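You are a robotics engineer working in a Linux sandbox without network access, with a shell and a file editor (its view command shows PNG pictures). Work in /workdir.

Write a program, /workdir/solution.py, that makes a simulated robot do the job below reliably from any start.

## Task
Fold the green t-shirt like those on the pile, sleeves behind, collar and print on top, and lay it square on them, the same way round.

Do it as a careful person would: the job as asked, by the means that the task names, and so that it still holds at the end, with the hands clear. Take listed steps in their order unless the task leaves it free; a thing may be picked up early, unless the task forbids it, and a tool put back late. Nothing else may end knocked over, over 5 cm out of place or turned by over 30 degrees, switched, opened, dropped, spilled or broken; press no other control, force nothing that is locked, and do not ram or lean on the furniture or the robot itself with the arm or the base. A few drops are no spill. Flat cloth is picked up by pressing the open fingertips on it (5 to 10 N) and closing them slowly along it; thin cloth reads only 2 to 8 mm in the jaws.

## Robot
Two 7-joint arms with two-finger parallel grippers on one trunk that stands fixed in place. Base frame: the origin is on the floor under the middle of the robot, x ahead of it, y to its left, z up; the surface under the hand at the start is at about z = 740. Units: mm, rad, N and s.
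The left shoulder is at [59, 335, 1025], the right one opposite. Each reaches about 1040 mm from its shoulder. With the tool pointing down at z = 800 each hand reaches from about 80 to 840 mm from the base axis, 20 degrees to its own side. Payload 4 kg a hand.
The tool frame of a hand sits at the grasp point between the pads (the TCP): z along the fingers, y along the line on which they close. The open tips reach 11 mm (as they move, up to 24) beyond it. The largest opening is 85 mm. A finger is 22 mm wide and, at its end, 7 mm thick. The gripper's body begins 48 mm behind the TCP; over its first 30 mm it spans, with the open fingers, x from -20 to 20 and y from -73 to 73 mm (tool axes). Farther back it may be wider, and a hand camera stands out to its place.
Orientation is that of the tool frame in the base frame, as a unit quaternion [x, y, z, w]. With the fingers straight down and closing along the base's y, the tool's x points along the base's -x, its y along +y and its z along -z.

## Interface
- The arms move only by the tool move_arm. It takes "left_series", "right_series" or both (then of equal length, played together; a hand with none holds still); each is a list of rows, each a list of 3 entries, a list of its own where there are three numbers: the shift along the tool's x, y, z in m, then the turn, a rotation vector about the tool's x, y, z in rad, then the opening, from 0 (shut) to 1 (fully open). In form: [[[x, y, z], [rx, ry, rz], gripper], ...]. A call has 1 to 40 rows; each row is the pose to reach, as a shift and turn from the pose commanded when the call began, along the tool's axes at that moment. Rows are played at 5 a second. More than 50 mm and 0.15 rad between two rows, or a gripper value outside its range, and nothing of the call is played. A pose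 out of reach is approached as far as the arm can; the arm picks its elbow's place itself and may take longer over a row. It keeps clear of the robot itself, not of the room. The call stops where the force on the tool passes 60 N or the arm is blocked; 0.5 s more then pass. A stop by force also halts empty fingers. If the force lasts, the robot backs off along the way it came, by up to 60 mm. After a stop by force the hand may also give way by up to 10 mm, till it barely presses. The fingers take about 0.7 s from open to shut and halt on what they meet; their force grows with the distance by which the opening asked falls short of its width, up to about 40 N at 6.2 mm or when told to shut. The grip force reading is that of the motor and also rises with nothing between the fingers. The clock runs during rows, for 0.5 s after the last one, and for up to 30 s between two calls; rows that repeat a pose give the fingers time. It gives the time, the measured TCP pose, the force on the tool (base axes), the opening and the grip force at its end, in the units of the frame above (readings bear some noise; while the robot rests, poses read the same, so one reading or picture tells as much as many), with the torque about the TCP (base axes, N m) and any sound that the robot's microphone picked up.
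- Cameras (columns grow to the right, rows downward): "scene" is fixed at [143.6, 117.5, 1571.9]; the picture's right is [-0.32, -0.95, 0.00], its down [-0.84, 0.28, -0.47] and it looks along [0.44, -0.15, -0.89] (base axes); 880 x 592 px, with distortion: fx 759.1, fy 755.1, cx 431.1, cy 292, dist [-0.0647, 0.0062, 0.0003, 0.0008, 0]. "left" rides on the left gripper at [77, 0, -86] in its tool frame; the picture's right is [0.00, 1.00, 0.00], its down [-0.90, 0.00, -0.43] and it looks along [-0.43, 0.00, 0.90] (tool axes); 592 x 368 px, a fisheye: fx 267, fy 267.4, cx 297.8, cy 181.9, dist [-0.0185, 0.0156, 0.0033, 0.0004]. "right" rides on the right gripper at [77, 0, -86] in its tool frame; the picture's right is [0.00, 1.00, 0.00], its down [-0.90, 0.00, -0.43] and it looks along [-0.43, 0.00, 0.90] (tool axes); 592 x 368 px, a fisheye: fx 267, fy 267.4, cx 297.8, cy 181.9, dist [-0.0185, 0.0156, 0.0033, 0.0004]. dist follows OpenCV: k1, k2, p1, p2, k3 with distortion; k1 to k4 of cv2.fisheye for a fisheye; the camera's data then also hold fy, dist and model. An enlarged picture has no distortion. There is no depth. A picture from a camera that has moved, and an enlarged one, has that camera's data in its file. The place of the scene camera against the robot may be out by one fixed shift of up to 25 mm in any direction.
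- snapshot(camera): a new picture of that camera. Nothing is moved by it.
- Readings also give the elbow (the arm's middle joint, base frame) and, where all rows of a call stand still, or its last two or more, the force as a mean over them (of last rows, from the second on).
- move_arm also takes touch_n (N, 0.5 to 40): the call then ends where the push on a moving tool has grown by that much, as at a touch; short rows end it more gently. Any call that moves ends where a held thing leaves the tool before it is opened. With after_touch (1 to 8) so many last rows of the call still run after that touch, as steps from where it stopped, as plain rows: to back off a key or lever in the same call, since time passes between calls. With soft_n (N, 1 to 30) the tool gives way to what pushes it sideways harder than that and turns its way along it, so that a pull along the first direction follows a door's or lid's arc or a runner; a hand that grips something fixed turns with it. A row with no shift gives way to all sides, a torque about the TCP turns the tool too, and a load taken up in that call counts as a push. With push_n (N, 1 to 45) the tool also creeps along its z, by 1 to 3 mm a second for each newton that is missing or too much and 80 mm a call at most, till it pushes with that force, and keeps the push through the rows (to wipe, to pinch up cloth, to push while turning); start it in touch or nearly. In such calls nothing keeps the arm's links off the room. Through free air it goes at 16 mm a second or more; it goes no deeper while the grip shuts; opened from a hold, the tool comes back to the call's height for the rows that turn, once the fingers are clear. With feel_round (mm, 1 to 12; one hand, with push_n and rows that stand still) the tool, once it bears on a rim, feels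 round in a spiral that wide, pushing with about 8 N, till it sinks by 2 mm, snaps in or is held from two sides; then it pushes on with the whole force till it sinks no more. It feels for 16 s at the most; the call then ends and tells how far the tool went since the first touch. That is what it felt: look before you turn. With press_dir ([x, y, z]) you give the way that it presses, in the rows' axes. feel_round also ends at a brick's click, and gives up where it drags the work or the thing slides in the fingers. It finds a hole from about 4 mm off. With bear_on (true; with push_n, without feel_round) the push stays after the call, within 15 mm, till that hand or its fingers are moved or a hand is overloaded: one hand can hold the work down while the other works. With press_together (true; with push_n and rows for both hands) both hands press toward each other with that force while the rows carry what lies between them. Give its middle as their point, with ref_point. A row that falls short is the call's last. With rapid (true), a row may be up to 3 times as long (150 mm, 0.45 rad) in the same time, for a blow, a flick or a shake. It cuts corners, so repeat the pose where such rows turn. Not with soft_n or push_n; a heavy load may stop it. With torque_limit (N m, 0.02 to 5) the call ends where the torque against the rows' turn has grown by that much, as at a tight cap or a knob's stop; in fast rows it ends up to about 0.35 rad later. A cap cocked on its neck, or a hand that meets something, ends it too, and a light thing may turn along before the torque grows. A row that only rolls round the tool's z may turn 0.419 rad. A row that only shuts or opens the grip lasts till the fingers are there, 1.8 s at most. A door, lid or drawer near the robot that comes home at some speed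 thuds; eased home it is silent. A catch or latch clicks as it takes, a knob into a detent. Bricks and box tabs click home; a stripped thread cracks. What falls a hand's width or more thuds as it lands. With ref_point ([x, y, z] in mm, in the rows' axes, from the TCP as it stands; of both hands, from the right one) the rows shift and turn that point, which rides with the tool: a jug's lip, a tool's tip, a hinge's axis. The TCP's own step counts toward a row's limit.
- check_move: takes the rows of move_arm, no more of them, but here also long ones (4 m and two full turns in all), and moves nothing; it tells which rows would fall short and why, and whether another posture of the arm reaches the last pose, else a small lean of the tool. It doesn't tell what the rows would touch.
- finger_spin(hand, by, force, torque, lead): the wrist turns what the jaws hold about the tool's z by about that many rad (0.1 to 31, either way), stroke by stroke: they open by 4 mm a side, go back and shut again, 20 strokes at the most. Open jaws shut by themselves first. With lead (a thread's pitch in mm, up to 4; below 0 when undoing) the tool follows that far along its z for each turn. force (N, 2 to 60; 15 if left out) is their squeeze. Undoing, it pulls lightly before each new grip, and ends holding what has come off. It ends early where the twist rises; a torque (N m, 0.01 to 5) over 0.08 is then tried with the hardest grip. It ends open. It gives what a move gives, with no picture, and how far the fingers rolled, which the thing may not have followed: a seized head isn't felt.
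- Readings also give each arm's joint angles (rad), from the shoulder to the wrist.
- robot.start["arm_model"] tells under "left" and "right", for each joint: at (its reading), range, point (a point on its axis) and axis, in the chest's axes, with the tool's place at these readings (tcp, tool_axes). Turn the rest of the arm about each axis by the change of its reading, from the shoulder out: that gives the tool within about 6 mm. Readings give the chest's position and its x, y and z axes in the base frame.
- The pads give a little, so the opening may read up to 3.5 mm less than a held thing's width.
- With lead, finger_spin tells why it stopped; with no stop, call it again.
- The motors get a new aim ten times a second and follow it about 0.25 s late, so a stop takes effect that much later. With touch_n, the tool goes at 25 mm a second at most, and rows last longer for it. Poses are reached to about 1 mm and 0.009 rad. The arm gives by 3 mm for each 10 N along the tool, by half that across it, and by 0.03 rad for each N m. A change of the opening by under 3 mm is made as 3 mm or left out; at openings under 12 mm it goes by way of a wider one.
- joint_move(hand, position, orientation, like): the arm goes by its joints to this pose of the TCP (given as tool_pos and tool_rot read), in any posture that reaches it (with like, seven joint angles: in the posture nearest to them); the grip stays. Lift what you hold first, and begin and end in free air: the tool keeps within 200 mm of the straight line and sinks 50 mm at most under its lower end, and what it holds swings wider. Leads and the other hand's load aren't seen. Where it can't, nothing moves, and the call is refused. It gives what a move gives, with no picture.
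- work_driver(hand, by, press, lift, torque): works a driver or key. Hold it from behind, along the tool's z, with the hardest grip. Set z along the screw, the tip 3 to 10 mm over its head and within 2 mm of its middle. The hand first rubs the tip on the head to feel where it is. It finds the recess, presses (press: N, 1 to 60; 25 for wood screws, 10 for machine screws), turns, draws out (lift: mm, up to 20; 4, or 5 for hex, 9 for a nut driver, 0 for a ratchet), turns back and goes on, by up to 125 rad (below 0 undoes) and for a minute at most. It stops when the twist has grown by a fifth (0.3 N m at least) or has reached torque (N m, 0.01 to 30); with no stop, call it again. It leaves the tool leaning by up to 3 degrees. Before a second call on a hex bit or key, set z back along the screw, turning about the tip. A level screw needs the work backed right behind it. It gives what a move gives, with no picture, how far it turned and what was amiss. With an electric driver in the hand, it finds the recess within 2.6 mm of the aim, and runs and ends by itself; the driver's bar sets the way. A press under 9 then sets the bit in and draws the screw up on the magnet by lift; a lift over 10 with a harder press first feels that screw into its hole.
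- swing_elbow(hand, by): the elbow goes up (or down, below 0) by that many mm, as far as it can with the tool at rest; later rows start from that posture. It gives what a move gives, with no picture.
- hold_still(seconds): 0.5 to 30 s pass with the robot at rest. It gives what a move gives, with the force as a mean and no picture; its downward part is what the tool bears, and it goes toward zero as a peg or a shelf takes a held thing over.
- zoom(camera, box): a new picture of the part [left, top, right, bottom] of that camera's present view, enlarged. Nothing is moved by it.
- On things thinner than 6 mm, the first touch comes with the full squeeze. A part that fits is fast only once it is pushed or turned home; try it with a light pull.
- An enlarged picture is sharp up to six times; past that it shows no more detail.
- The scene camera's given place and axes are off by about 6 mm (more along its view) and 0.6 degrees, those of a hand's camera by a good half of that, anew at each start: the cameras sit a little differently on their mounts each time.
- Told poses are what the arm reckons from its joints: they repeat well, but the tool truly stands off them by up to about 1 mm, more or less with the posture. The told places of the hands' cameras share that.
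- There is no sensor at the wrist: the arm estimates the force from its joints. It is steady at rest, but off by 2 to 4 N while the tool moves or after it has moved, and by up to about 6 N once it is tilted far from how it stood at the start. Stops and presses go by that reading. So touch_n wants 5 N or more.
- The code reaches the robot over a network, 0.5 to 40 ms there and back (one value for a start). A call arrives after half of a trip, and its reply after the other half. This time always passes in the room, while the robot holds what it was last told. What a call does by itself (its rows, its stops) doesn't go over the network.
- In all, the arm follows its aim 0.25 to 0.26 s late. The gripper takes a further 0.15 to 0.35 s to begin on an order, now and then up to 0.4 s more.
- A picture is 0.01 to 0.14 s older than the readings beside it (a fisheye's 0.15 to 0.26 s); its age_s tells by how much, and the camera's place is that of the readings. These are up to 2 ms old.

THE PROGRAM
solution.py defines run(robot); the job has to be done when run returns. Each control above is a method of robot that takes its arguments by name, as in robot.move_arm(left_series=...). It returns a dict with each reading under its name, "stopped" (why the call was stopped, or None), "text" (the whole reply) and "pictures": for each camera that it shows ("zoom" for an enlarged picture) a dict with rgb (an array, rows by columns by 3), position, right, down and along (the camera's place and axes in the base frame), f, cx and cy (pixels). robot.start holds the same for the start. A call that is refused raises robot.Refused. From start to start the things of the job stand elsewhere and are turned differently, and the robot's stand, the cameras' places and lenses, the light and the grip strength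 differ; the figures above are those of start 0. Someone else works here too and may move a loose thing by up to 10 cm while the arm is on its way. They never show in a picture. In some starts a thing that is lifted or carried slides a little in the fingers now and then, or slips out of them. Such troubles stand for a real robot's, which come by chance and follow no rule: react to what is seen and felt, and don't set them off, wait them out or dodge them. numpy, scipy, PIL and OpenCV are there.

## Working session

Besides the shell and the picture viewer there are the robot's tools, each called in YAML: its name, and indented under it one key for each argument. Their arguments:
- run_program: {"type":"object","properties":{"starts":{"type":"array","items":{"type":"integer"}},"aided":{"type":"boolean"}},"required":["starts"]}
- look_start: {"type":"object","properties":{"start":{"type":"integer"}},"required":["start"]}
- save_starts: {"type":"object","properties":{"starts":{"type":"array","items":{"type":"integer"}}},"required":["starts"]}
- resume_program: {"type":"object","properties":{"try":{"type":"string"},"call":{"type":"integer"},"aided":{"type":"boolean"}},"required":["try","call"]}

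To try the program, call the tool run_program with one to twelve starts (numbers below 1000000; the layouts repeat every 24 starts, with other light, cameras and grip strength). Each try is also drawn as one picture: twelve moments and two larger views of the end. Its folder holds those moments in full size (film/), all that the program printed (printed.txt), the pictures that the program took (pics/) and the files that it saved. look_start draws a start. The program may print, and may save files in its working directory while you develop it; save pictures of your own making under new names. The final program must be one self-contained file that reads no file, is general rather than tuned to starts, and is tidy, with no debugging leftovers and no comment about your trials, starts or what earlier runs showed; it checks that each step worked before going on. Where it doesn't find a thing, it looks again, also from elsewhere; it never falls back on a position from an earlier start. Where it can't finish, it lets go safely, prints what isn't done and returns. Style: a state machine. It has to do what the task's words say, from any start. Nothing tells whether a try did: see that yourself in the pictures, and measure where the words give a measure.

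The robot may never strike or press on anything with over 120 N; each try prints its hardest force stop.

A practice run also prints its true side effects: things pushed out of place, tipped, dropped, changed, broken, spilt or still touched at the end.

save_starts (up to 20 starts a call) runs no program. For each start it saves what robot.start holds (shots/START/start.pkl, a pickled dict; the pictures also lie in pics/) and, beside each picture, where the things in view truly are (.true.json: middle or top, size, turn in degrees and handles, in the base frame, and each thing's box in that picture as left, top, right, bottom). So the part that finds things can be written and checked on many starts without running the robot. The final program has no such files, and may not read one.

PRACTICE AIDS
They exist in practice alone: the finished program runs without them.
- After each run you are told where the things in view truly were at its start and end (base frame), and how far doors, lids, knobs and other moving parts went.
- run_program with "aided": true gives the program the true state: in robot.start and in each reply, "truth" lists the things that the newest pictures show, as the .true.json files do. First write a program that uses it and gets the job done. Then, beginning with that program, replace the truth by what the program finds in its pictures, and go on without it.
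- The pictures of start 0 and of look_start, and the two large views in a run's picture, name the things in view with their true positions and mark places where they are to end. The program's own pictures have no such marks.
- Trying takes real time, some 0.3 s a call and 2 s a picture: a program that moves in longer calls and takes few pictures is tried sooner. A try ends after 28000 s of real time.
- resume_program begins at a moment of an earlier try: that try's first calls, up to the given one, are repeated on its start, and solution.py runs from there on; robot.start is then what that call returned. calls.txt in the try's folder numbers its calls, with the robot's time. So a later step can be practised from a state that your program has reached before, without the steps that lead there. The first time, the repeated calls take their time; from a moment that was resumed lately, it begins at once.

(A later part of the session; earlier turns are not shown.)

```bash
cd /workdir && ls && cat dev/meas.py && cat dev/hook.py && cat dev/mk.sh && cat dev/res.py
```

```text
dev
pics
runs
shots
solution.py
start0
import sys,glob,json,os; sys.path.insert(0,'/workdir/dev')
from cam import load
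exec(open('/workdir/dev/main.py').read())
def L(f):
    p=load(f); p={k:(np.array(v) if isinstance(v,list) else v) for k,v in p.items()}
    p['rgb']=cv2.imread(f)[...,::-1].copy(); return p
for d in [d for r in sys.argv[1:] for d in sorted(glob.glob(f'/workdir/runs/{r}*'))]:
    k=int(d.split('start')[-1])%24
    tr=[t for f in glob.glob(f'/workdir/shots/{k}/pics/*.true.json') for t in json.load(open(f))['things'] if t['name'].startswith('folded')]
    c=np.array(max(tr,key=lambda t:t['centre'][2])['centre'][:2],float)
    ps=[L(f) for f in sorted(glob.glob(d+'/pics/*right.png'))[1:]]
    over=[np.linalg.norm(p['position'][:2]-c)<45 for p in ps]
    i=over.index(True)
    while over[i+1]: i+=1
    def P(p,z):
        q=TopView(p,z,c,290,1.0).patch_at(c); q.align(); return q
    a,b=P(ps[i],789),P(ps[-1],821)
    A,B=a.bounds(a),a.bounds(b)
    (_,_),(w,h),_=cv2.minAreaRect(b.outline.astype(np.float32))
    hull=cv2.convexHull(a.outline.astype(np.float32))
    out=max(-cv2.pointPolygonTest(hull,(float(x),float(y)),True) for x,y in b.outline)
    box=max((A[:2]-B[:2]).max(),(B[2:]-A[2:]).max())
    print(os.path.basename(d),'edges',(B-A).round().astype(int),'dsize',((B[2:]-B[:2])-(A[2:]-A[:2])).round().astype(int),'print',(a.place(b.emblem)-a.place(a.emblem)).round().astype(int),
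          'turn %.1f fill %.2f beyond box %.0f hull %.0f'%(np.degrees(b.heading-a.heading),b.area/w/h,box,out))


# ======== development wrapper
import time as _time
_run = run
def run(robot):
    import os, pickle
    t0 = _time.time(); n = [0]
    key = os.getcwd().split("start")[-1]
    LOG = open("log.txt", "w"); NOTE = open("notes.txt", "w"); JL = open("joints.txt", "w")
    def note(*a): print(*a, file=NOTE); NOTE.flush()
    class W:
        start = robot.start; Refused = robot.Refused; truth = robot.start.get("truth")
        def __getattr__(s, name):
            def call(**kw):
                r = getattr(robot, name)(**kw); n[0] += 1
                if "truth" in r and r["truth"]: W.truth = r["truth"]
                if name in ("move_arm", "joint_move", "swing_elbow"):
                    x = [l for l in r["text"].split("\n") if not l.startswith(("left_", "right_", "chest", "time")) and "joints allow" not in l]
                    LOG.write("%d t=%.1f real=%.0f stop=%s %s %s\n" % (n[0], r["time"], _time.time() - t0, r["stopped"], " | ".join(
                        "%s p=%s F=%s w=%.1f g=%.0f" % (h[0], np.round(r[h + "_tool_pos"]), np.round(r[h + "_ft_force"]), r[h + "_grip_width"], r[h + "_grip_force"]) for h in HANDS), x or ""))
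                    LOG.flush()
                    JL.write("%d %s %s el %s %s\n" % (n[0], *[np.round(r[h + "_joint angles"], 2).tolist() for h in HANDS], *[np.round(r[h + "_elbow"]).astype(int).tolist() for h in HANDS])); JL.flush()
                    if (x or r["stopped"]) and "touch_n" not in kw: note("#%d" % n[0], r["stopped"], x)
                return HACK(W, name, kw, r) if HACK else r
            return call
    for k in ("*", key):
        if k in VARIANTS: globals().update(VARIANTS[k]); note("variant", VARIANTS[k])
    def shift(attr, dx, dy):
        def f(job):
            p = getattr(job, attr); setattr(job, attr, p.moved(p.emblem + [dx, dy], p.heading))
        return f
    def blind(job): job.pictures = []
    def miss(job):
        real = job.arms.pinch
        def pinch():
            job.arms.pinch = real; A = job.arms
            A.move(changed(A.poses(), rise=25)); A.move(changed(A.poses(), opening=0.0), rows=4); note("empty widths", [A.width(h) for h in HANDS])
        job.arms.pinch = pinch
    def slip(hand, after):
        def f(job):
            A = job.arms; real = A._play; count = [0]
            def play(paths, options):
                count[0] += 1
                if count[0] <= after: return real(paths, options)
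                A._play = real
                paths[hand][:2, 6] = 0.3; paths[hand][2:, 6] = 0.0
                real(paths, options)
                real({h: np.array([changed({h: A.pose(h)}, opening=0.0)[h]] * 4) for h in HANDS}, {}); note("slipped widths", [A.width(h) for h in HANDS])
            A._play = play
        return f
    names = dict(shift=shift, blind=blind, miss=miss, slip=slip)
    FAULTS = {k: [eval(x, names) for x in v] for k, v in globals().get("FAULT", {}).items()}
    def side_views(job):
        p = job.pile; A = job.arms
        q = pose(p.at(0, 235), job.pile_top + 25, p.heading + np.pi / 2, 0, 1.25, 1.0)
        try:
            A.move({"left": changed({"left": q}, rise=120)["left"]}, {"left": q}); A.picture("left"); W().zoom(camera="left", box=[150, 60, 450, 250])
        except Exception as e: note("side view", repr(e))
    def rel(p, short=False):
        for t in W.truth or []:
            if t["name"] == "green t-shirt":
                f = lambda q: [int((np.array(q[:2]) - p.centre) @ a) for a in (p.u, p.v)] + [int(q[2])]
                if short: return "hem %s %s sleeve %s %s neck %s mid %s top %d" % (*[str(f(q)[:2]).replace(" ","") for q in t["own_corners"] + [t["neck"]]], str(f(t["centre"])).replace(" ",""), t["top_z"])
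                return ("true %s neck %s mid %s top %d" % ([f(q) for q in t["own_corners"]], f(t["neck"]), f(t["centre"]), t["top_z"])).replace(", ", ",")
        return ""
    def show(p):
        return ("c=%s h=%.1f L=%.0f [%.0f,%.0f] asym=%.1f emb=%s sides=%s" % (p.centre.round().astype(int).tolist(), np.degrees(p.heading), p.length, p.bottom, p.top, p.asymmetry,
            [int((p.emblem - p.centre) @ a) for a in (p.u, p.v)], [p.sides(s).round().astype(int).tolist() for s in (0.08, 0.3, 0.5, 0.7, 0.88)])).replace(", ", ",")
    def wrapped(name, f):
        def g(self):
            LOG.write("== %s\n" % name); JL.write("== %s\n" % name)
            d = {k: v for k, v in vars(self).items() if k not in ("arms", "pictures")}
            d = {k: (("Patch", vars(v)) if isinstance(v, Patch) else v) for k, v in d.items()}
            try: pickle.dump((name, d, {k: v for k, v in vars(self.arms).items() if k not in ("robot", "reply")}), open("state_%03d.pkl" % n[0], "wb"))
            except Exception as e: note("pickle", repr(e))
            if FAULTS.get(name): note("#%d fault before %s" % (n[0], name)); FAULTS[name].pop(0)(self)
            try:
                return f(self)
            except Trouble as e:
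                note("#%d %s: TROUBLE %s" % (n[0], name, e)); raise
            finally:
              try:
                if name == "measure_pile" and self.pile: note("#%d pile top %.0f fill %.3f" % (n[0], self.pile_top, self.pile.area / np.ptp(self.pile.along) / np.ptp(self.pile.aside)), show(self.pile))
                if name == "measure_shirt" and self.shirt: note("#%d shirt %s %s" % (n[0], show(self.shirt), rel(self.shirt)))
                if name == "pinch_side": note("#%d fitted" % n[0], rel(self.shirt))
                if name == "plan_sides": note("plan %s tilt %s fold %.1f" % (self.station, self.side_tilt, self.fold))
                if name == "measure_strip" and self.strip: note("#%d strip" % n[0], show(self.strip), rel(self.strip, True))
                if name == "aim": note("#%d hang" % n[0], rel(self.pile).split(" neck")[0].replace("true","pts"))
                if name == "inspect" and self.top:
                    o = self.pile.place(self.top.outline); box = np.ptp(o, axis=0)
                    bands = [o[abs(o[:, 0] - a) < 8, 1] for a in (-75, -20, 30, 75)]
                    note("#%d top%d" % (n[0], self.squarings), ("edges=%s off=%s h=%.1f asym=%.1f fill=%.3f sides=%s" % ((self.pile.bounds(self.top) - self.pile.bounds(self.pile)).round().astype(int).tolist(), (self.pile.place(self.top.emblem) - self.pile.place(self.pile.emblem)).round().astype(int).tolist(), np.degrees(self.top.heading - self.pile.heading), self.top.asymmetry, self.top.area / box.prod(), [[int(b.min()), int(b.max())] for b in bands])).replace(", ", ","), rel(self.pile, True))
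                if name == "finish" and SIDEVIEW: side_views(self)
              except Exception as e: note("hook", repr(e))
        g.__name__ = name
        return g
    for name in [k for k, f in vars(Job).items() if callable(f) and hasattr(f, "__code__") and f.__code__.co_argcount == 1 and not k.startswith("_")]:
        setattr(Job, name, wrapped(name, getattr(Job, name)))
    if RESUME:
        name, d, a = pickle.load(open(RESUME, "rb"))
        W.start = dict(pickle.load(open("/workdir/shots/%d/start.pkl" % (int(key) % 24), "rb")), **{k: v for k, v in robot.start.items() if k not in ("arm_model", "pictures")})
        def first(self):
            for k, v in d.items():
                if isinstance(v, tuple) and isinstance(v[0], str):
                    p = Patch.__new__(Patch); vars(p).update(v[1]); v = p
                setattr(self, k, v)
            vars(self.arms).update(a); self.pictures = []
            return getattr(self, RESUME_AT or name)
        Job.prepare = first
    _run(W())
    note("real %.0f s" % (_time.time() - t0))
#!/bin/bash
cd /workdir; cat dev/main.py dev/hook.py > solution.py; printf 'VARIANTS = {}\nSIDEVIEW = True\nRESUME = RESUME_AT = HACK = None\n%s\n' "$1" >> solution.py; python3 -c "import ast;ast.parse(open('/workdir/solution.py').read())"
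import sys,glob,re,os,json; sys.path.insert(0,'/workdir/dev')
from cam import *
def L(f):
    p=load(f); return {k:(np.array(v) if isinstance(v,list) else v) for k,v in p.items()}
tiles=[]; R=1.0
for d in [d for r in sys.argv[1:] for d in sorted(glob.glob(f'/workdir/runs/{r}*'),key=lambda d:int(d.split('start')[-1]))]:
    k=int(d.split('start')[-1])%24
    tr=[t for f in glob.glob(f'/workdir/shots/{k}/pics/*.true.json') for t in json.load(open(f))['things'] if t['name'].startswith('folded')]
    fs=sorted(glob.glob(d+'/pics/*right.png')); p=L(fs[-1])
    x,y=(max(tr,key=lambda t:t['centre'][2])['centre'][:2] if tr else p['position'][:2])
    im=ortho(p,815,x0=x-140,x1=x+140,y0=y-130,y1=y+130,res=R,grid=False)[:280,:260].copy()
    cv2.rectangle(im,(int((130-94.5)/R),int((140-114.5)/R)),(int((130+94.5)/R),int((140+114.5)/R)),(0,0,255),1)
    cv2.putText(im,os.path.basename(d),(4,14),0,0.5,(255,0,0),1)
    z=sorted(glob.glob(d+'/pics/*zoom.png'))
    if z:
        z=cv2.imread(z[-1]); h=z.shape[0]; z=z[int(.08*h):int(.62*h),int(.08*h):int(.92*h)]; im=np.vstack([im,cv2.resize(z,(260,165),interpolation=cv2.INTER_AREA)])
    tiles.append(im)
H=max(t.shape[0] for t in tiles); tiles=[np.vstack([t,np.zeros((H-t.shape[0],260,3),np.uint8)]) for t in tiles]
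n=min(6,len(tiles))
while len(tiles)%n: tiles.append(np.zeros_like(tiles[0]))
cv2.imwrite('/workdir/pics/o.png',np.vstack([np.hstack(tiles[i:i+n]) for i in range(0,len(tiles),n)]))
```

```bash
cd /workdir && ls runs | tail -40 && python3 dev/meas.py 027 && python3 dev/res.py 027 && ls runs/027*3000 runs/027*3000/pics && cat runs/027*3000/calls.txt | tail -60
```

```text
023_start2017
023_start2018
023_start2019
023_start2020
023_start2021
023_start2022
024_start2011
025_start2002
025_start2004
025_start2006
025_start2009
025_start2011
025_start2012
025_start2013
025_start2014
025_start2016
025_start2021
025_start2022
025_start2023
026_start2100
026_start2101
026_start2102
026_start2103
026_start2104
026_start2105
026_start2106
026_start2107
026_start2108
027_start3000
027_start3001
027_start3002
027_start3003
027_start3004
027_start3005
027_start3006
027_start3007
027_start3008
027_start3009
027_start3010
027_start3011
027_start3000 edges [ 1 -2  3 19] dsize [ 2 20] print [ 4 -6] turn 2.5 fill 0.87 beyond box 19 hull 19
027_start3001 edges [-1 -7  3 10] dsize [ 4 17] print [ 6 -5] turn 1.3 fill 0.88 beyond box 10 hull 10
027_start3002 edges [ 0 -3  1  0] dsize [1 3] print [ 0 -6] turn -1.3 fill 0.90 beyond box 3 hull 7
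027_start3003 edges [-3  0  1  5] dsize [4 5] print [ 4 -6] turn 2.8 fill 0.88 beyond box 5 hull 8
027_start3004 edges [ 7 -1  3  4] dsize [-4  5] print [2 2] turn -0.6 fill 0.89 beyond box 4 hull 8
027_start3005 edges [-2 -1 -3  7] dsize [-1  8] print [3 6] turn 0.5 fill 0.90 beyond box 7 hull 10
027_start3006 edges [ 0 -3  0  2] dsize [0 6] print [ 3 -5] turn -0.0 fill 0.89 beyond box 3 hull 9
027_start3007 edges [ 6 -5  4 11] dsize [-2 16] print [ 8 -8] turn -0.3 fill 0.86 beyond box 11 hull 11
027_start3008 edges [-6  6  2  9] dsize [7 3] print [ 6 -3] turn 0.7 fill 0.89 beyond box 9 hull 10
027_start3009 edges [ 6 -2  7  7] dsize [1 9] print [ 7 -5] turn 3.9 fill 0.90 beyond box 7 hull 7
027_start3010 edges [ 0 -2  8  5] dsize [7 7] print [ 8 -6] turn -0.3 fill 0.90 beyond box 8 hull 12
027_start3011 edges [ 2 -4  0  2] dsize [-2  7] print [5 8] turn -1.7 fill 0.89 beyond box 4 hull 7
runs/027_start3000:
calls.txt
film
film.png
pics
printed.txt
solution.py

runs/027_start3000/pics:
000_left.json
000_left.png
000_right.json
000_right.png
000_scene.json
000_scene.png
003_right.json
003_right.png
007_right.json
007_right.png
014_right.json
014_right.png
018_right.json
018_right.png
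022_left.json
022_left.png
023_right.json
023_right.png
039_right.json
039_right.png
058_right.json
058_right.png
063_left.json
063_left.png
064_right.json
064_right.png
074_left.json
074_left.png
075_right.json
075_right.png
084_right.json
084_right.png
110_right.json
110_right.png
139_right.json
139_right.png
54 98.7 s move_arm
55 101.8 s move_arm
56 104.7 s move_arm
57 107.0 s move_arm
58 108.0 s hold_still
59 108.1 s snapshot
60 108.2 s snapshot
61 113.1 s move_arm
62 115.2 s move_arm
63 116.7 s move_arm
64 119.7 s move_arm
65 121.9 s move_arm
66 123.0 s hold_still
67 123.0 s snapshot
68 126.2 s move_arm
69 127.3 s move_arm
70 130.8 s move_arm
71 132.5 s move_arm
72 136.0 s move_arm
73 137.7 s move_arm
74 139.3 s move_arm
75 141.2 s move_arm
76 142.8 s move_arm
77 143.8 s move_arm
78 145.6 s move_arm
79 147.1 s move_arm
80 148.1 s move_arm
81 150.5 s move_arm
82 152.1 s move_arm
83 153.8 s move_arm
84 154.8 s move_arm
85 158.3 s move_arm
86 160.6 s move_arm
87 161.6 s hold_still
88 161.7 s snapshot
89 165.5 s move_arm
90 167.1 s move_arm
91 168.6 s move_arm
92 169.7 s move_arm
93 171.5 s move_arm
94 172.8 s move_arm
95 175.5 s move_arm
96 176.4 s move_arm
97 179.2 s move_arm
98 180.2 s move_arm
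99 181.9 s move_arm
100 183.6 s move_arm
101 185.1 s move_arm
102 186.1 s move_arm
103 187.8 s move_arm
104 189.3 s move_arm
105 190.4 s move_arm
106 192.3 s move_arm
107 193.8 s move_arm
108 194.8 s move_arm
109 196.0 s move_arm
110 198.9 s move_arm
111 200.5 s move_arm
112 201.6 s hold_still
113 201.6 s snapshot
```

run_program:
  starts: [3012,3013,3014,3015,3016,3017,3018,3019,3020,3021,3022,3023]

```text
start 3012: the program ran to its end; ended at 149 s after 85 calls; force stops 0; side effects: none; picture: runs/028_start3012/film.png
truly, at the start (base frame, mm): green t-shirt middle [548.0, 178.0, 742.0], its own corners (two of the hem, then the upper outer ends) [[343.0, 376.0, 742.0], [295.0, 47.0, 742.0], [625.0, -88.0, 743.0], [698.0, 411.0, 743.0]], the middle of its top edge [749.0, 149.0, 742.0], 100% lying open; folded green t-shirt middle [421.0, -299.0, 792.0], turned -90.0 degrees; folded green t-shirt middle [427.0, -305.0, 771.0], turned -89.0 degrees; folded green t-shirt middle [430.0, -301.0, 750.0], turned -91.0 degrees
truly, at the end (base frame, mm): green t-shirt middle [605.0, 145.0, 746.0], its own corners (two of the hem, then the upper outer ends) [[405.0, 31.0, 742.0], [452.0, -35.0, 742.0], [683.0, 214.0, 741.0], [729.0, 153.0, 750.0]], the middle of its top edge [759.0, 277.0, 742.0], 57% lying open; fusilli box middle [887.0, 580.0, 832.0], turned -99.0 degrees
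The shirt has not been folded and laid on the pile: the step 'plan sides' keeps failing.

start 3013: the program ran to its end; ended at 166 s after 87 calls; force stops 0; side effects: none; picture: runs/028_start3013/film.png
truly, at the start (base frame, mm): green t-shirt middle [507.0, 91.0, 742.0], its own corners (two of the hem, then the upper outer ends) [[270.0, 250.0, 742.0], [282.0, -83.0, 742.0], [631.0, -157.0, 743.0], [613.0, 348.0, 743.0]], the middle of its top edge [710.0, 99.0, 742.0], 100% lying open; folded green t-shirt middle [421.0, -349.0, 792.0], turned -90.0 degrees; folded green t-shirt middle [427.0, -355.0, 771.0], turned -89.0 degrees; fusilli box middle [887.0, 530.0, 832.0], turned -99.0 degrees; folded green t-shirt middle [430.0, -350.0, 750.0], turned -91.0 degrees; penne box middle [895.0, 670.0, 832.0], turned -83.0 degrees
truly, at the end (base frame, mm): green t-shirt middle [412.0, -350.0, 814.0], its own corners (two of the hem, then the upper outer ends) [[521.0, -323.0, 810.0], [498.0, -384.0, 813.0], [465.0, -332.0, 813.0], [462.0, -392.0, 829.0]], the middle of its top edge [521.0, -357.0, 811.0], 27% lying open; folded green t-shirt middle [421.0, -349.0, 792.0], turned -90.0 degrees; folded green t-shirt middle [427.0, -355.0, 771.0], turned -89.0 degrees; folded green t-shirt middle [430.0, -350.0, 750.0], turned -91.0 degrees
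The shirt is folded and lies square on the pile.

start 3014: the program ran to its end; ended at 153 s after 85 calls; force stops 0; side effects: none; picture: runs/028_start3014/film.png
truly, at the start (base frame, mm): green t-shirt middle [516.0, 72.0, 742.0], its own corners (two of the hem, then the upper outer ends) [[275.0, 225.0, 742.0], [295.0, -107.0, 742.0], [645.0, -173.0, 743.0], [615.0, 331.0, 743.0]], the middle of its top edge [719.0, 84.0, 742.0], 100% lying open; folded green t-shirt middle [371.0, -349.0, 792.0], turned -90.0 degrees; folded green t-shirt middle [377.0, -355.0, 771.0], turned -89.0 degrees; folded green t-shirt middle [380.0, -351.0, 750.0], turned -91.0 degrees; fusilli box middle [837.0, 530.0, 832.0], turned -99.0 degrees
truly, at the end (base frame, mm): green t-shirt middle [366.0, -348.0, 815.0], its own corners (two of the hem, then the upper outer ends) [[467.0, -316.0, 812.0], [457.0, -362.0, 814.0], [399.0, -313.0, 822.0], [414.0, -390.0, 828.0]], the middle of its top edge [475.0, -351.0, 805.0], 27% lying open; folded green t-shirt middle [371.0, -349.0, 792.0], turned -90.0 degrees; folded green t-shirt middle [377.0, -355.0, 771.0], turned -89.0 degrees; folded green t-shirt middle [380.0, -351.0, 750.0], turned -91.0 degrees
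The shirt is folded and lies square on the pile.

start 3015: the program ran to its end; ended at 147 s after 85 calls; force stops 0; side effects: none; picture: runs/028_start3015/film.png
truly, at the start (base frame, mm): green t-shirt middle [470.0, 64.0, 742.0], its own corners (two of the hem, then the upper outer ends) [[230.0, 217.0, 742.0], [248.0, -116.0, 742.0], [599.0, -182.0, 743.0], [571.0, 322.0, 743.0]], the middle of its top edge [673.0, 75.0, 742.0], 100% lying open; folded green t-shirt middle [371.0, -399.0, 792.0], turned -90.0 degrees; folded green t-shirt middle [377.0, -405.0, 771.0], turned -89.0 degrees; folded green t-shirt middle [380.0, -400.0, 750.0], turned -91.0 degrees
truly, at the end (base frame, mm): green t-shirt middle [356.0, -397.0, 816.0], its own corners (two of the hem, then the upper outer ends) [[460.0, -377.0, 808.0], [431.0, -409.0, 812.0], [417.0, -400.0, 822.0], [402.0, -446.0, 829.0]], the middle of its top edge [464.0, -392.0, 804.0], 27% lying open; folded green t-shirt middle [371.0, -399.0, 792.0], turned -90.0 degrees; folded green t-shirt middle [377.0, -405.0, 771.0], turned -89.0 degrees; folded green t-shirt middle [380.0, -400.0, 750.0], turned -91.0 degrees
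The shirt is folded and lies square on the pile.

start 3016: the program ran to its end; ended at 156 s after 86 calls; force stops 0; side effects: none; picture: runs/028_start3016/film.png
truly, at the start (base frame, mm): green t-shirt middle [489.0, 72.0, 742.0], its own corners (two of the hem, then the upper outer ends) [[279.0, 265.0, 742.0], [239.0, -65.0, 742.0], [573.0, -192.0, 743.0], [633.0, 309.0, 743.0]], the middle of its top edge [690.0, 48.0, 742.0], 100% lying open; folded green t-shirt middle [371.0, -349.0, 792.0], turned -90.0 degrees; folded green t-shirt middle [377.0, -355.0, 771.0], turned -89.0 degrees; folded green t-shirt middle [380.0, -350.0, 750.0], turned -91.0 degrees; fusilli box middle [837.0, 530.0, 832.0], turned -99.0 degrees
truly, at the end (base frame, mm): green t-shirt middle [364.0, -346.0, 816.0], its own corners (two of the hem, then the upper outer ends) [[463.0, -319.0, 813.0], [448.0, -372.0, 818.0], [425.0, -334.0, 815.0], [412.0, -384.0, 834.0]], the middle of its top edge [476.0, -341.0, 804.0], 27% lying open; folded green t-shirt middle [371.0, -349.0, 792.0], turned -90.0 degrees; folded green t-shirt middle [377.0, -355.0, 771.0], turned -89.0 degrees; folded green t-shirt middle [380.0, -350.0, 750.0], turned -91.0 degrees
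The shirt is folded and lies square on the pile.

start 3017: the program ran to its end; ended at 157 s after 88 calls; force stops 0; side effects: none; picture: runs/028_start3017/film.png
truly, at the start (base frame, mm): green t-shirt middle [557.0, 126.0, 742.0], its own corners (two of the hem, then the upper outer ends) [[310.0, 268.0, 742.0], [343.0, -63.0, 742.0], [696.0, -114.0, 743.0], [646.0, 388.0, 743.0]], the middle of its top edge [759.0, 146.0, 742.0], 100% lying open; folded green t-shirt middle [421.0, -349.0, 792.0], turned -90.0 degrees; folded green t-shirt middle [427.0, -355.0, 771.0], turned -89.0 degrees; folded green t-shirt middle [430.0, -350.0, 750.0], turned -91.0 degrees
truly, at the end (base frame, mm): green t-shirt middle [414.0, -341.0, 816.0], its own corners (two of the hem, then the upper outer ends) [[520.0, -315.0, 811.0], [495.0, -367.0, 828.0], [473.0, -326.0, 816.0], [459.0, -391.0, 834.0]], the middle of its top edge [525.0, -337.0, 814.0], 27% lying open; folded green t-shirt middle [421.0, -349.0, 792.0], turned -90.0 degrees; folded green t-shirt middle [427.0, -355.0, 771.0], turned -89.0 degrees; folded green t-shirt middle [430.0, -350.0, 750.0], turned -91.0 degrees
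The shirt is folded and lies square on the pile.

start 3018: the program ran to its end; ended at 147 s after 85 calls; force stops 0; side effects: none; picture: runs/028_start3018/film.png
truly, at the start (base frame, mm): green t-shirt middle [492.0, 73.0, 742.0], its own corners (two of the hem, then the upper outer ends) [[268.0, 249.0, 742.0], [254.0, -83.0, 742.0], [596.0, -184.0, 743.0], [618.0, 320.0, 743.0]], the middle of its top edge [695.0, 64.0, 742.0], 100% lying open; folded green t-shirt middle [371.0, -399.0, 792.0], turned -90.0 degrees; folded green t-shirt middle [377.0, -405.0, 771.0], turned -89.0 degrees; folded green t-shirt middle [380.0, -400.0, 750.0], turned -91.0 degrees
truly, at the end (base frame, mm): green t-shirt middle [364.0, -396.0, 815.0], its own corners (two of the hem, then the upper outer ends) [[464.0, -373.0, 809.0], [444.0, -419.0, 823.0], [408.0, -359.0, 815.0], [412.0, -447.0, 830.0]], the middle of its top edge [467.0, -397.0, 811.0], 26% lying open; folded green t-shirt middle [371.0, -399.0, 792.0], turned -90.0 degrees; folded green t-shirt middle [377.0, -405.0, 771.0], turned -89.0 degrees; folded green t-shirt middle [380.0, -400.0, 750.0], turned -91.0 degrees
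The shirt is folded and lies square on the pile.

start 3019: the program ran to its end; ended at 146 s after 85 calls; force stops 0; side effects: none; picture: runs/028_start3019/film.png
truly, at the start (base frame, mm): green t-shirt middle [519.0, 44.0, 742.0], its own corners (two of the hem, then the upper outer ends) [[307.0, 234.0, 742.0], [271.0, -97.0, 742.0], [606.0, -220.0, 743.0], [660.0, 282.0, 743.0]], the middle of its top edge [721.0, 22.0, 742.0], 100% lying open; folded green t-shirt middle [421.0, -449.0, 792.0], turned -90.0 degrees; folded green t-shirt middle [427.0, -455.0, 771.0], turned -89.0 degrees; folded green t-shirt middle [430.0, -450.0, 750.0], turned -91.0 degrees
truly, at the end (base frame, mm): green t-shirt middle [415.0, -446.0, 817.0], its own corners (two of the hem, then the upper outer ends) [[511.0, -410.0, 809.0], [506.0, -464.0, 808.0], [464.0, -436.0, 821.0], [480.0, -460.0, 826.0]], the middle of its top edge [527.0, -455.0, 804.0], 28% lying open; folded green t-shirt middle [421.0, -449.0, 792.0], turned -90.0 degrees; folded green t-shirt middle [427.0, -455.0, 771.0], turned -89.0 degrees; folded green t-shirt middle [430.0, -451.0, 750.0], turned -91.0 degrees
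The shirt is folded and lies square on the pile.

start 3020: the program ran to its end; ended at 161 s after 89 calls; force stops 0; side effects: none; picture: runs/028_start3020/film.png
truly, at the start (base frame, mm): green t-shirt middle [505.0, 40.0, 742.0], its own corners (two of the hem, then the upper outer ends) [[240.0, 144.0, 742.0], [321.0, -179.0, 742.0], [678.0, -177.0, 743.0], [554.0, 312.0, 743.0]], the middle of its top edge [702.0, 89.0, 742.0], 100% lying open; folded green t-shirt middle [371.0, -399.0, 792.0], turned -90.0 degrees; folded green t-shirt middle [377.0, -405.0, 771.0], turned -89.0 degrees; folded green t-shirt middle [380.0, -401.0, 750.0], turned -91.0 degrees
truly, at the end (base frame, mm): green t-shirt middle [360.0, -392.0, 817.0], its own corners (two of the hem, then the upper outer ends) [[453.0, -343.0, 808.0], [441.0, -409.0, 819.0], [420.0, -389.0, 823.0], [424.0, -395.0, 830.0]], the middle of its top edge [474.0, -396.0, 804.0], 28% lying open; folded green t-shirt middle [371.0, -399.0, 792.0], turned -90.0 degrees; folded green t-shirt middle [377.0, -405.0, 771.0], turned -89.0 degrees; folded green t-shirt middle [380.0, -401.0, 750.0], turned -91.0 degrees
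The shirt is folded and lies square on the pile.

start 3021: the program ran to its end; ended at 170 s after 93 calls; force stops 0; side effects: none; picture: runs/028_start3021/film.png
truly, at the start (base frame, mm): green t-shirt middle [486.0, 81.0, 742.0], its own corners (two of the hem, then the upper outer ends) [[238.0, 222.0, 742.0], [274.0, -109.0, 742.0], [627.0, -158.0, 743.0], [573.0, 344.0, 743.0]], the middle of its top edge [688.0, 102.0, 742.0], 100% lying open; folded green t-shirt middle [371.0, -349.0, 792.0], turned -90.0 degrees; folded green t-shirt middle [377.0, -355.0, 771.0], turned -89.0 degrees; folded green t-shirt middle [380.0, -350.0, 750.0], turned -91.0 degrees; fusilli box middle [837.0, 530.0, 832.0], turned -99.0 degrees
truly, at the end (base frame, mm): green t-shirt middle [358.0, -343.0, 815.0], its own corners (two of the hem, then the upper outer ends) [[449.0, -291.0, 809.0], [445.0, -368.0, 811.0], [401.0, -320.0, 813.0], [413.0, -380.0, 827.0]], the middle of its top edge [473.0, -350.0, 804.0], 28% lying open; folded green t-shirt middle [371.0, -349.0, 792.0], turned -90.0 degrees; folded green t-shirt middle [377.0, -355.0, 771.0], turned -89.0 degrees; folded green t-shirt middle [380.0, -350.0, 750.0], turned -91.0 degrees
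The shirt is folded and lies square on the pile.

start 3022: the program ran to its end; ended at 155 s after 86 calls; force stops 0; side effects: none; picture: runs/028_start3022/film.png
truly, at the start (base frame, mm): green t-shirt middle [509.0, -11.0, 742.0], its own corners (two of the hem, then the upper outer ends) [[264.0, 135.0, 742.0], [292.0, -197.0, 742.0], [645.0, -253.0, 743.0], [602.0, 250.0, 743.0]], the middle of its top edge [711.0, 6.0, 742.0], 100% lying open; folded green t-shirt middle [421.0, -399.0, 792.0], turned -90.0 degrees; folded green t-shirt middle [427.0, -405.0, 771.0], turned -89.0 degrees; folded green t-shirt middle [430.0, -400.0, 750.0], turned -91.0 degrees
truly, at the end (base frame, mm): green t-shirt middle [410.0, -399.0, 815.0], its own corners (two of the hem, then the upper outer ends) [[512.0, -354.0, 807.0], [497.0, -426.0, 811.0], [463.0, -373.0, 813.0], [462.0, -443.0, 831.0]], the middle of its top edge [524.0, -405.0, 804.0], 28% lying open; folded green t-shirt middle [421.0, -399.0, 792.0], turned -90.0 degrees; folded green t-shirt middle [427.0, -405.0, 771.0], turned -89.0 degrees; folded green t-shirt middle [430.0, -400.0, 750.0], turned -91.0 degrees
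The shirt is folded and lies square on the pile.

start 3023: the program ran to its end; ended at 155 s after 85 calls; force stops 0; side effects: none; picture: runs/028_start3023/film.png
truly, at the start (base frame, mm): green t-shirt middle [482.0, 81.0, 742.0], its own corners (two of the hem, then the upper outer ends) [[273.0, 275.0, 742.0], [231.0, -55.0, 742.0], [564.0, -184.0, 743.0], [628.0, 317.0, 743.0]], the middle of its top edge [683.0, 56.0, 742.0], 100% lying open; folded green t-shirt middle [371.0, -399.0, 792.0], turned -90.0 degrees; folded green t-shirt middle [377.0, -405.0, 771.0], turned -89.0 degrees; folded green t-shirt middle [380.0, -401.0, 750.0], turned -91.0 degrees
truly, at the end (base frame, mm): green t-shirt middle [361.0, -395.0, 815.0], its own corners (two of the hem, then the upper outer ends) [[463.0, -367.0, 809.0], [462.0, -417.0, 812.0], [403.0, -396.0, 811.0], [409.0, -446.0, 825.0]], the middle of its top edge [469.0, -400.0, 809.0], 26% lying open; folded green t-shirt middle [370.0, -400.0, 792.0], turned -90.0 degrees; folded green t-shirt middle [376.0, -406.0, 771.0], turned -89.0 degrees; folded green t-shirt middle [380.0, -402.0, 750.0], turned -92.0 degrees
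The shirt is folded and lies square on the pile.
```

View /workdir/runs/028_start3012/film.png

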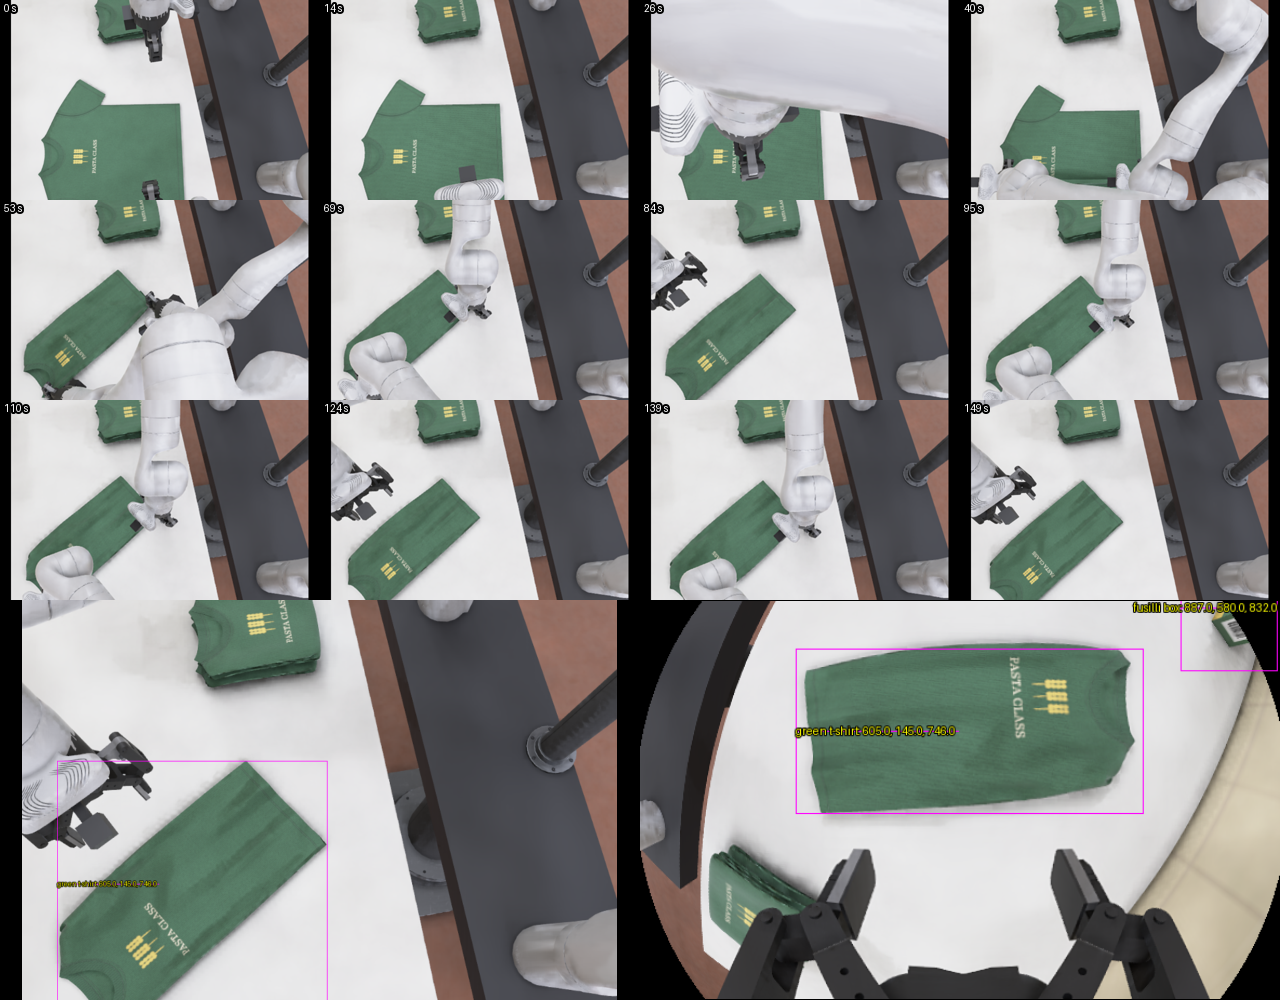

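```bash
cd /workdir; mkdir -p /tmp/hold && mv runs/028_start3012 /tmp/hold/ && python3 dev/meas.py 028; python3 dev/res.py 028; mv /tmp/hold/028_start3012 runs/; ls runs/028_start3012/pics/*.png runs/028_start3012/film; cat runs/028_start3012/printed.txt; cat runs/028_start3012/calls.txt | tr '\n' ';'
```

```text
028_start3013 edges [ -1 -12   3  -1] dsize [ 4 11] print [ 0 -3] turn -2.9 fill 0.88 beyond box 12 hull 12
028_start3014 edges [ 6 -4  4  3] dsize [-2  7] print [ 9 -7] turn -0.3 fill 0.88 beyond box 4 hull 8
028_start3015 edges [-6  0 -7  1] dsize [-1  1] print [-1  4] turn -0.9 fill 0.90 beyond box 6 hull 7
028_start3016 edges [4 0 8 6] dsize [4 6] print [ 9 -3] turn 2.5 fill 0.90 beyond box 8 hull 9
028_start3017 edges [ 3  9  5 10] dsize [1 1] print [4 7] turn 1.5 fill 0.90 beyond box 10 hull 10
028_start3018 edges [ 4 -2 -2  3] dsize [-6  5] print [1 0] turn -0.2 fill 0.88 beyond box 3 hull 4
028_start3019 edges [ 2 -3  4  6] dsize [ 2 10] print [ 6 -5] turn 0.2 fill 0.88 beyond box 6 hull 8
028_start3020 edges [-1  2  0  7] dsize [2 5] print [ 6 -2] turn 1.5 fill 0.91 beyond box 7 hull 11
028_start3021 edges [-4  5  3  9] dsize [7 4] print [ 7 -5] turn 1.6 fill 0.90 beyond box 9 hull 11
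028_start3022 edges [-4 -5  1  1] dsize [5 7] print [ 4 -7] turn -2.0 fill 0.90 beyond box 5 hull 9
028_start3023 edges [ 0  3 -4  0] dsize [-4 -3] print [ 1 -2] turn 0.1 fill 0.92 beyond box -0 hull 5
runs/028_start3012/pics/000_left.png
runs/028_start3012/pics/000_right.png
runs/028_start3012/pics/000_scene.png
runs/028_start3012/pics/005_right.png
runs/028_start3012/pics/013_right.png
runs/028_start3012/pics/017_left.png
runs/028_start3012/pics/021_left.png
runs/028_start3012/pics/022_right.png
runs/028_start3012/pics/038_right.png
runs/028_start3012/pics/042_left.png
runs/028_start3012/pics/043_right.png
runs/028_start3012/pics/054_right.png
runs/028_start3012/pics/058_left.png
runs/028_start3012/pics/059_right.png
runs/028_start3012/pics/070_right.png
runs/028_start3012/pics/074_left.png
runs/028_start3012/pics/075_right.png
runs/028_start3012/pics/086_right.png
runs/028_start3012/pics/090_left.png
runs/028_start3012/pics/091_right.png
runs/028_start3012/pics/102_right.png

runs/028_start3012/film:
00_0s.png
01_14s.png
02_26s.png
03_40s.png
04_53s.png
05_69s.png
06_84s.png
07_95s.png
08_110s.png
09_124s.png
10_139s.png
11_149s.png
The shirt has not been folded and laid on the pile: the step 'plan sides' keeps failing.
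1 7.9 s joint_move;2 11.4 s move_arm;3 12.4 s hold_still;4 12.4 s snapshot;5 13.8 s move_arm;6 19.3 s move_arm;7 20.7 s move_arm;8 21.8 s move_arm;9 22.8 s hold_still;10 22.9 s snapshot;11 26.3 s move_arm;12 27.3 s hold_still;13 27.3 s snapshot;14 32.6 s move_arm;15 33.6 s hold_still;16 33.7 s snapshot;17 33.7 s snapshot;18 34.8 s move_arm;19 36.8 s move_arm;20 39.9 s move_arm;21 40.8 s move_arm;22 46.3 s move_arm;23 52.6 s move_arm;24 53.7 s move_arm;25 55.3 s move_arm;26 56.4 s move_arm;27 63.8 s move_arm;28 64.8 s hold_still;29 64.9 s snapshot;30 69.3 s move_arm;31 70.3 s hold_still;32 70.4 s snapshot;33 70.4 s snapshot;34 71.4 s move_arm;35 73.3 s move_arm;36 75.2 s move_arm;37 77.5 s move_arm;38 79.0 s move_arm;39 79.9 s move_arm;40 83.9 s move_arm;41 84.9 s hold_still;42 84.9 s snapshot;43 89.5 s move_arm;44 90.5 s hold_still;45 90.5 s snapshot;46 90.6 s snapshot;47 91.5 s move_arm;48 93.5 s move_arm;49 95.4 s move_arm;50 98.1 s move_arm;51 99.6 s move_arm;52 100.5 s move_arm;53 104.3 s move_arm;54 105.3 s hold_still;55 105.4 s snapshot;56 110.0 s move_arm;57 111.0 s hold_still;58 111.0 s snapshot;59 111.1 s snapshot;60 112.0 s move_arm;61 113.9 s move_arm;62 115.9 s move_arm;63 118.1 s move_arm;64 119.8 s move_arm;65 120.7 s move_arm;66 124.4 s move_arm;67 125.5 s hold_still;68 125.5 s snapshot;69 130.2 s move_arm;70 131.2 s hold_still;71 131.2 s snapshot;72 131.3 s snapshot;73 132.3 s move_arm;74 134.2 s move_arm;75 136.5 s move_arm;76 138.8 s move_arm;77 140.5 s move_arm;78 141.4 s move_arm;79 145.1 s move_arm;80 146.2 s hold_still;81 146.2 s snapshot;82 147.0 s move_arm;83 147.7 s move_arm;84 148.4 s move_arm;85 149.1 s move_arm;
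```

```bash
cd /workdir && python3 - <<'E'
import cv2,numpy as np
d='runs/028_start3012/pics/'
fs=['017_left','021_left','022_right','038_right','042_left','043_right','054_right','102_right']
ims=[cv2.imread(d+f+'.png') for f in fs]
for i,f in zip(ims,fs): cv2.putText(i,f,(5,20),0,0.7,(0,0,255),2)
cv2.imwrite('pics/a.png',np.vstack([np.hstack(ims[i:i+2]) for i in range(0,8,2)]))
E
bash dev/mk.sh 'SIDEVIEW=False'; cat dev/sum.sh; cat dev/jl.py
```

```text
#!/bin/bash
cd /workdir; date; for r in "$@"; do for d in runs/$r*; do echo "== $d"; grep -v " shirt c=\|^plan\|^real\|pile top\| aim \|fitted" $d/notes.txt | sed 's/true \[.*\]\] neck/neck/; s/ strip c=.* L=/ strip L=/; s/\[-[0-9]*,[0-9]*\] asym/asym/' | cut -c1-230; done; done; python3 dev/res.py "$@"
import glob,re,numpy as np,sys
lim=np.array([3.054,2.199,3.054,2.531,3.054,2.042,3.054])
for d in [d for r in sys.argv[1:] for d in sorted(glob.glob('/workdir/runs/%s*'%r))]:
    st=None; worst={}
    for l in open(d+'/joints.txt'):
        if l.startswith('=='): st=l.split()[1]; continue
        a=[np.array(eval(x)) for x in re.findall(r'\[.*?\]',l)[:2]]
        for h,q in zip('lr',a):
            m=lim-abs(q); m[3]=min(m[3],q[3]-0.035); m[1]=min(m[1],abs(q[1])+0.15)
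            for j in range(7):
                if m[j]<(0.3 if j%2 else 0.8) and m[j]<worst.get(h+str(j+1),(9,))[0] and st not in('measure_pile','prepare'): worst[h+str(j+1)]=(round(float(m[j]),2),st,int(l.split()[0]))
    print(d.split('start')[-1],worst, 'jm',open(d+'/calls.txt').read().count('joint_move'))
```

View /workdir/pics/a.png

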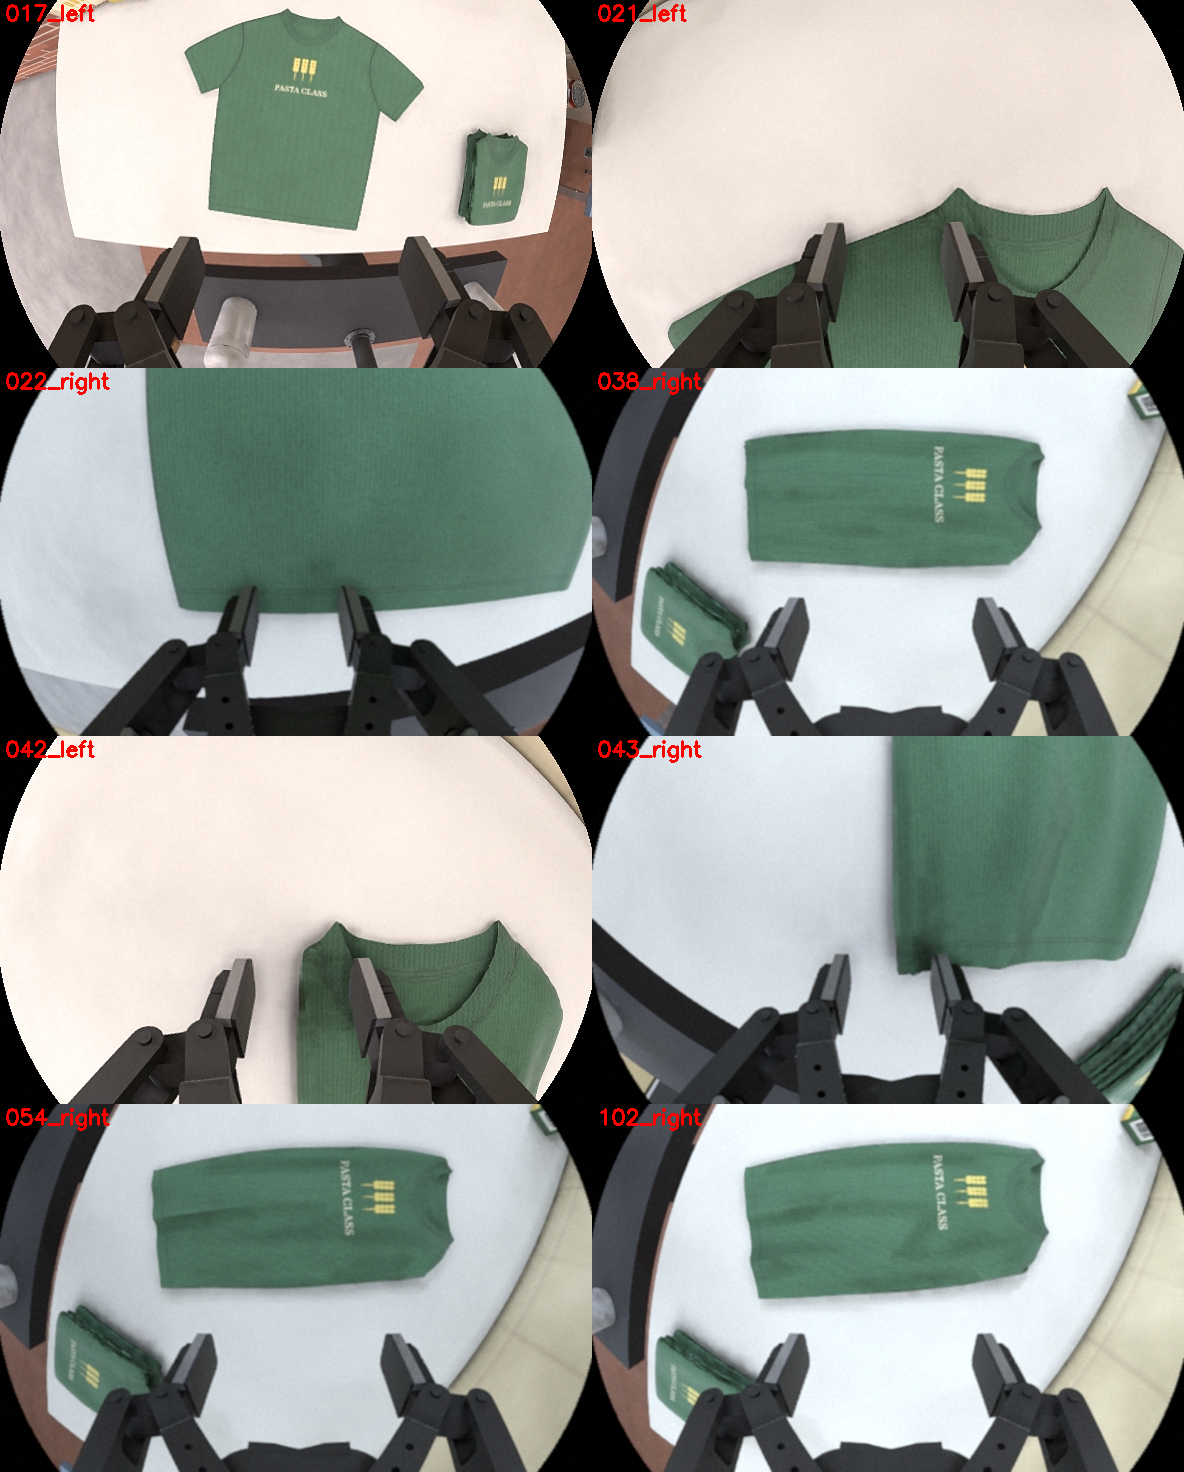

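run_program:
  starts: [3012]
  aided: true

```text
start 3012: the program ran to its end; ended at 155 s after 85 calls; force stops 0; side effects: none; picture: runs/029_start3012/film.png
truly, at the start (base frame, mm): green t-shirt middle [548.0, 178.0, 742.0], its own corners (two of the hem, then the upper outer ends) [[343.0, 376.0, 742.0], [295.0, 47.0, 742.0], [625.0, -88.0, 743.0], [698.0, 411.0, 743.0]], the middle of its top edge [749.0, 149.0, 742.0], 100% lying open; folded green t-shirt middle [421.0, -299.0, 792.0], turned -90.0 degrees; folded green t-shirt middle [427.0, -305.0, 771.0], turned -89.0 degrees; folded green t-shirt middle [430.0, -301.0, 750.0], turned -91.0 degrees
truly, at the end (base frame, mm): green t-shirt middle [605.0, 143.0, 746.0], its own corners (two of the hem, then the upper outer ends) [[399.0, 38.0, 742.0], [454.0, -41.0, 742.0], [696.0, 191.0, 741.0], [730.0, 149.0, 747.0]], the middle of its top edge [761.0, 275.0, 742.0], 61% lying open; fusilli box middle [887.0, 580.0, 832.0], turned -99.0 degrees
The shirt has not been folded and laid on the pile: the step 'plan sides' keeps failing.
```

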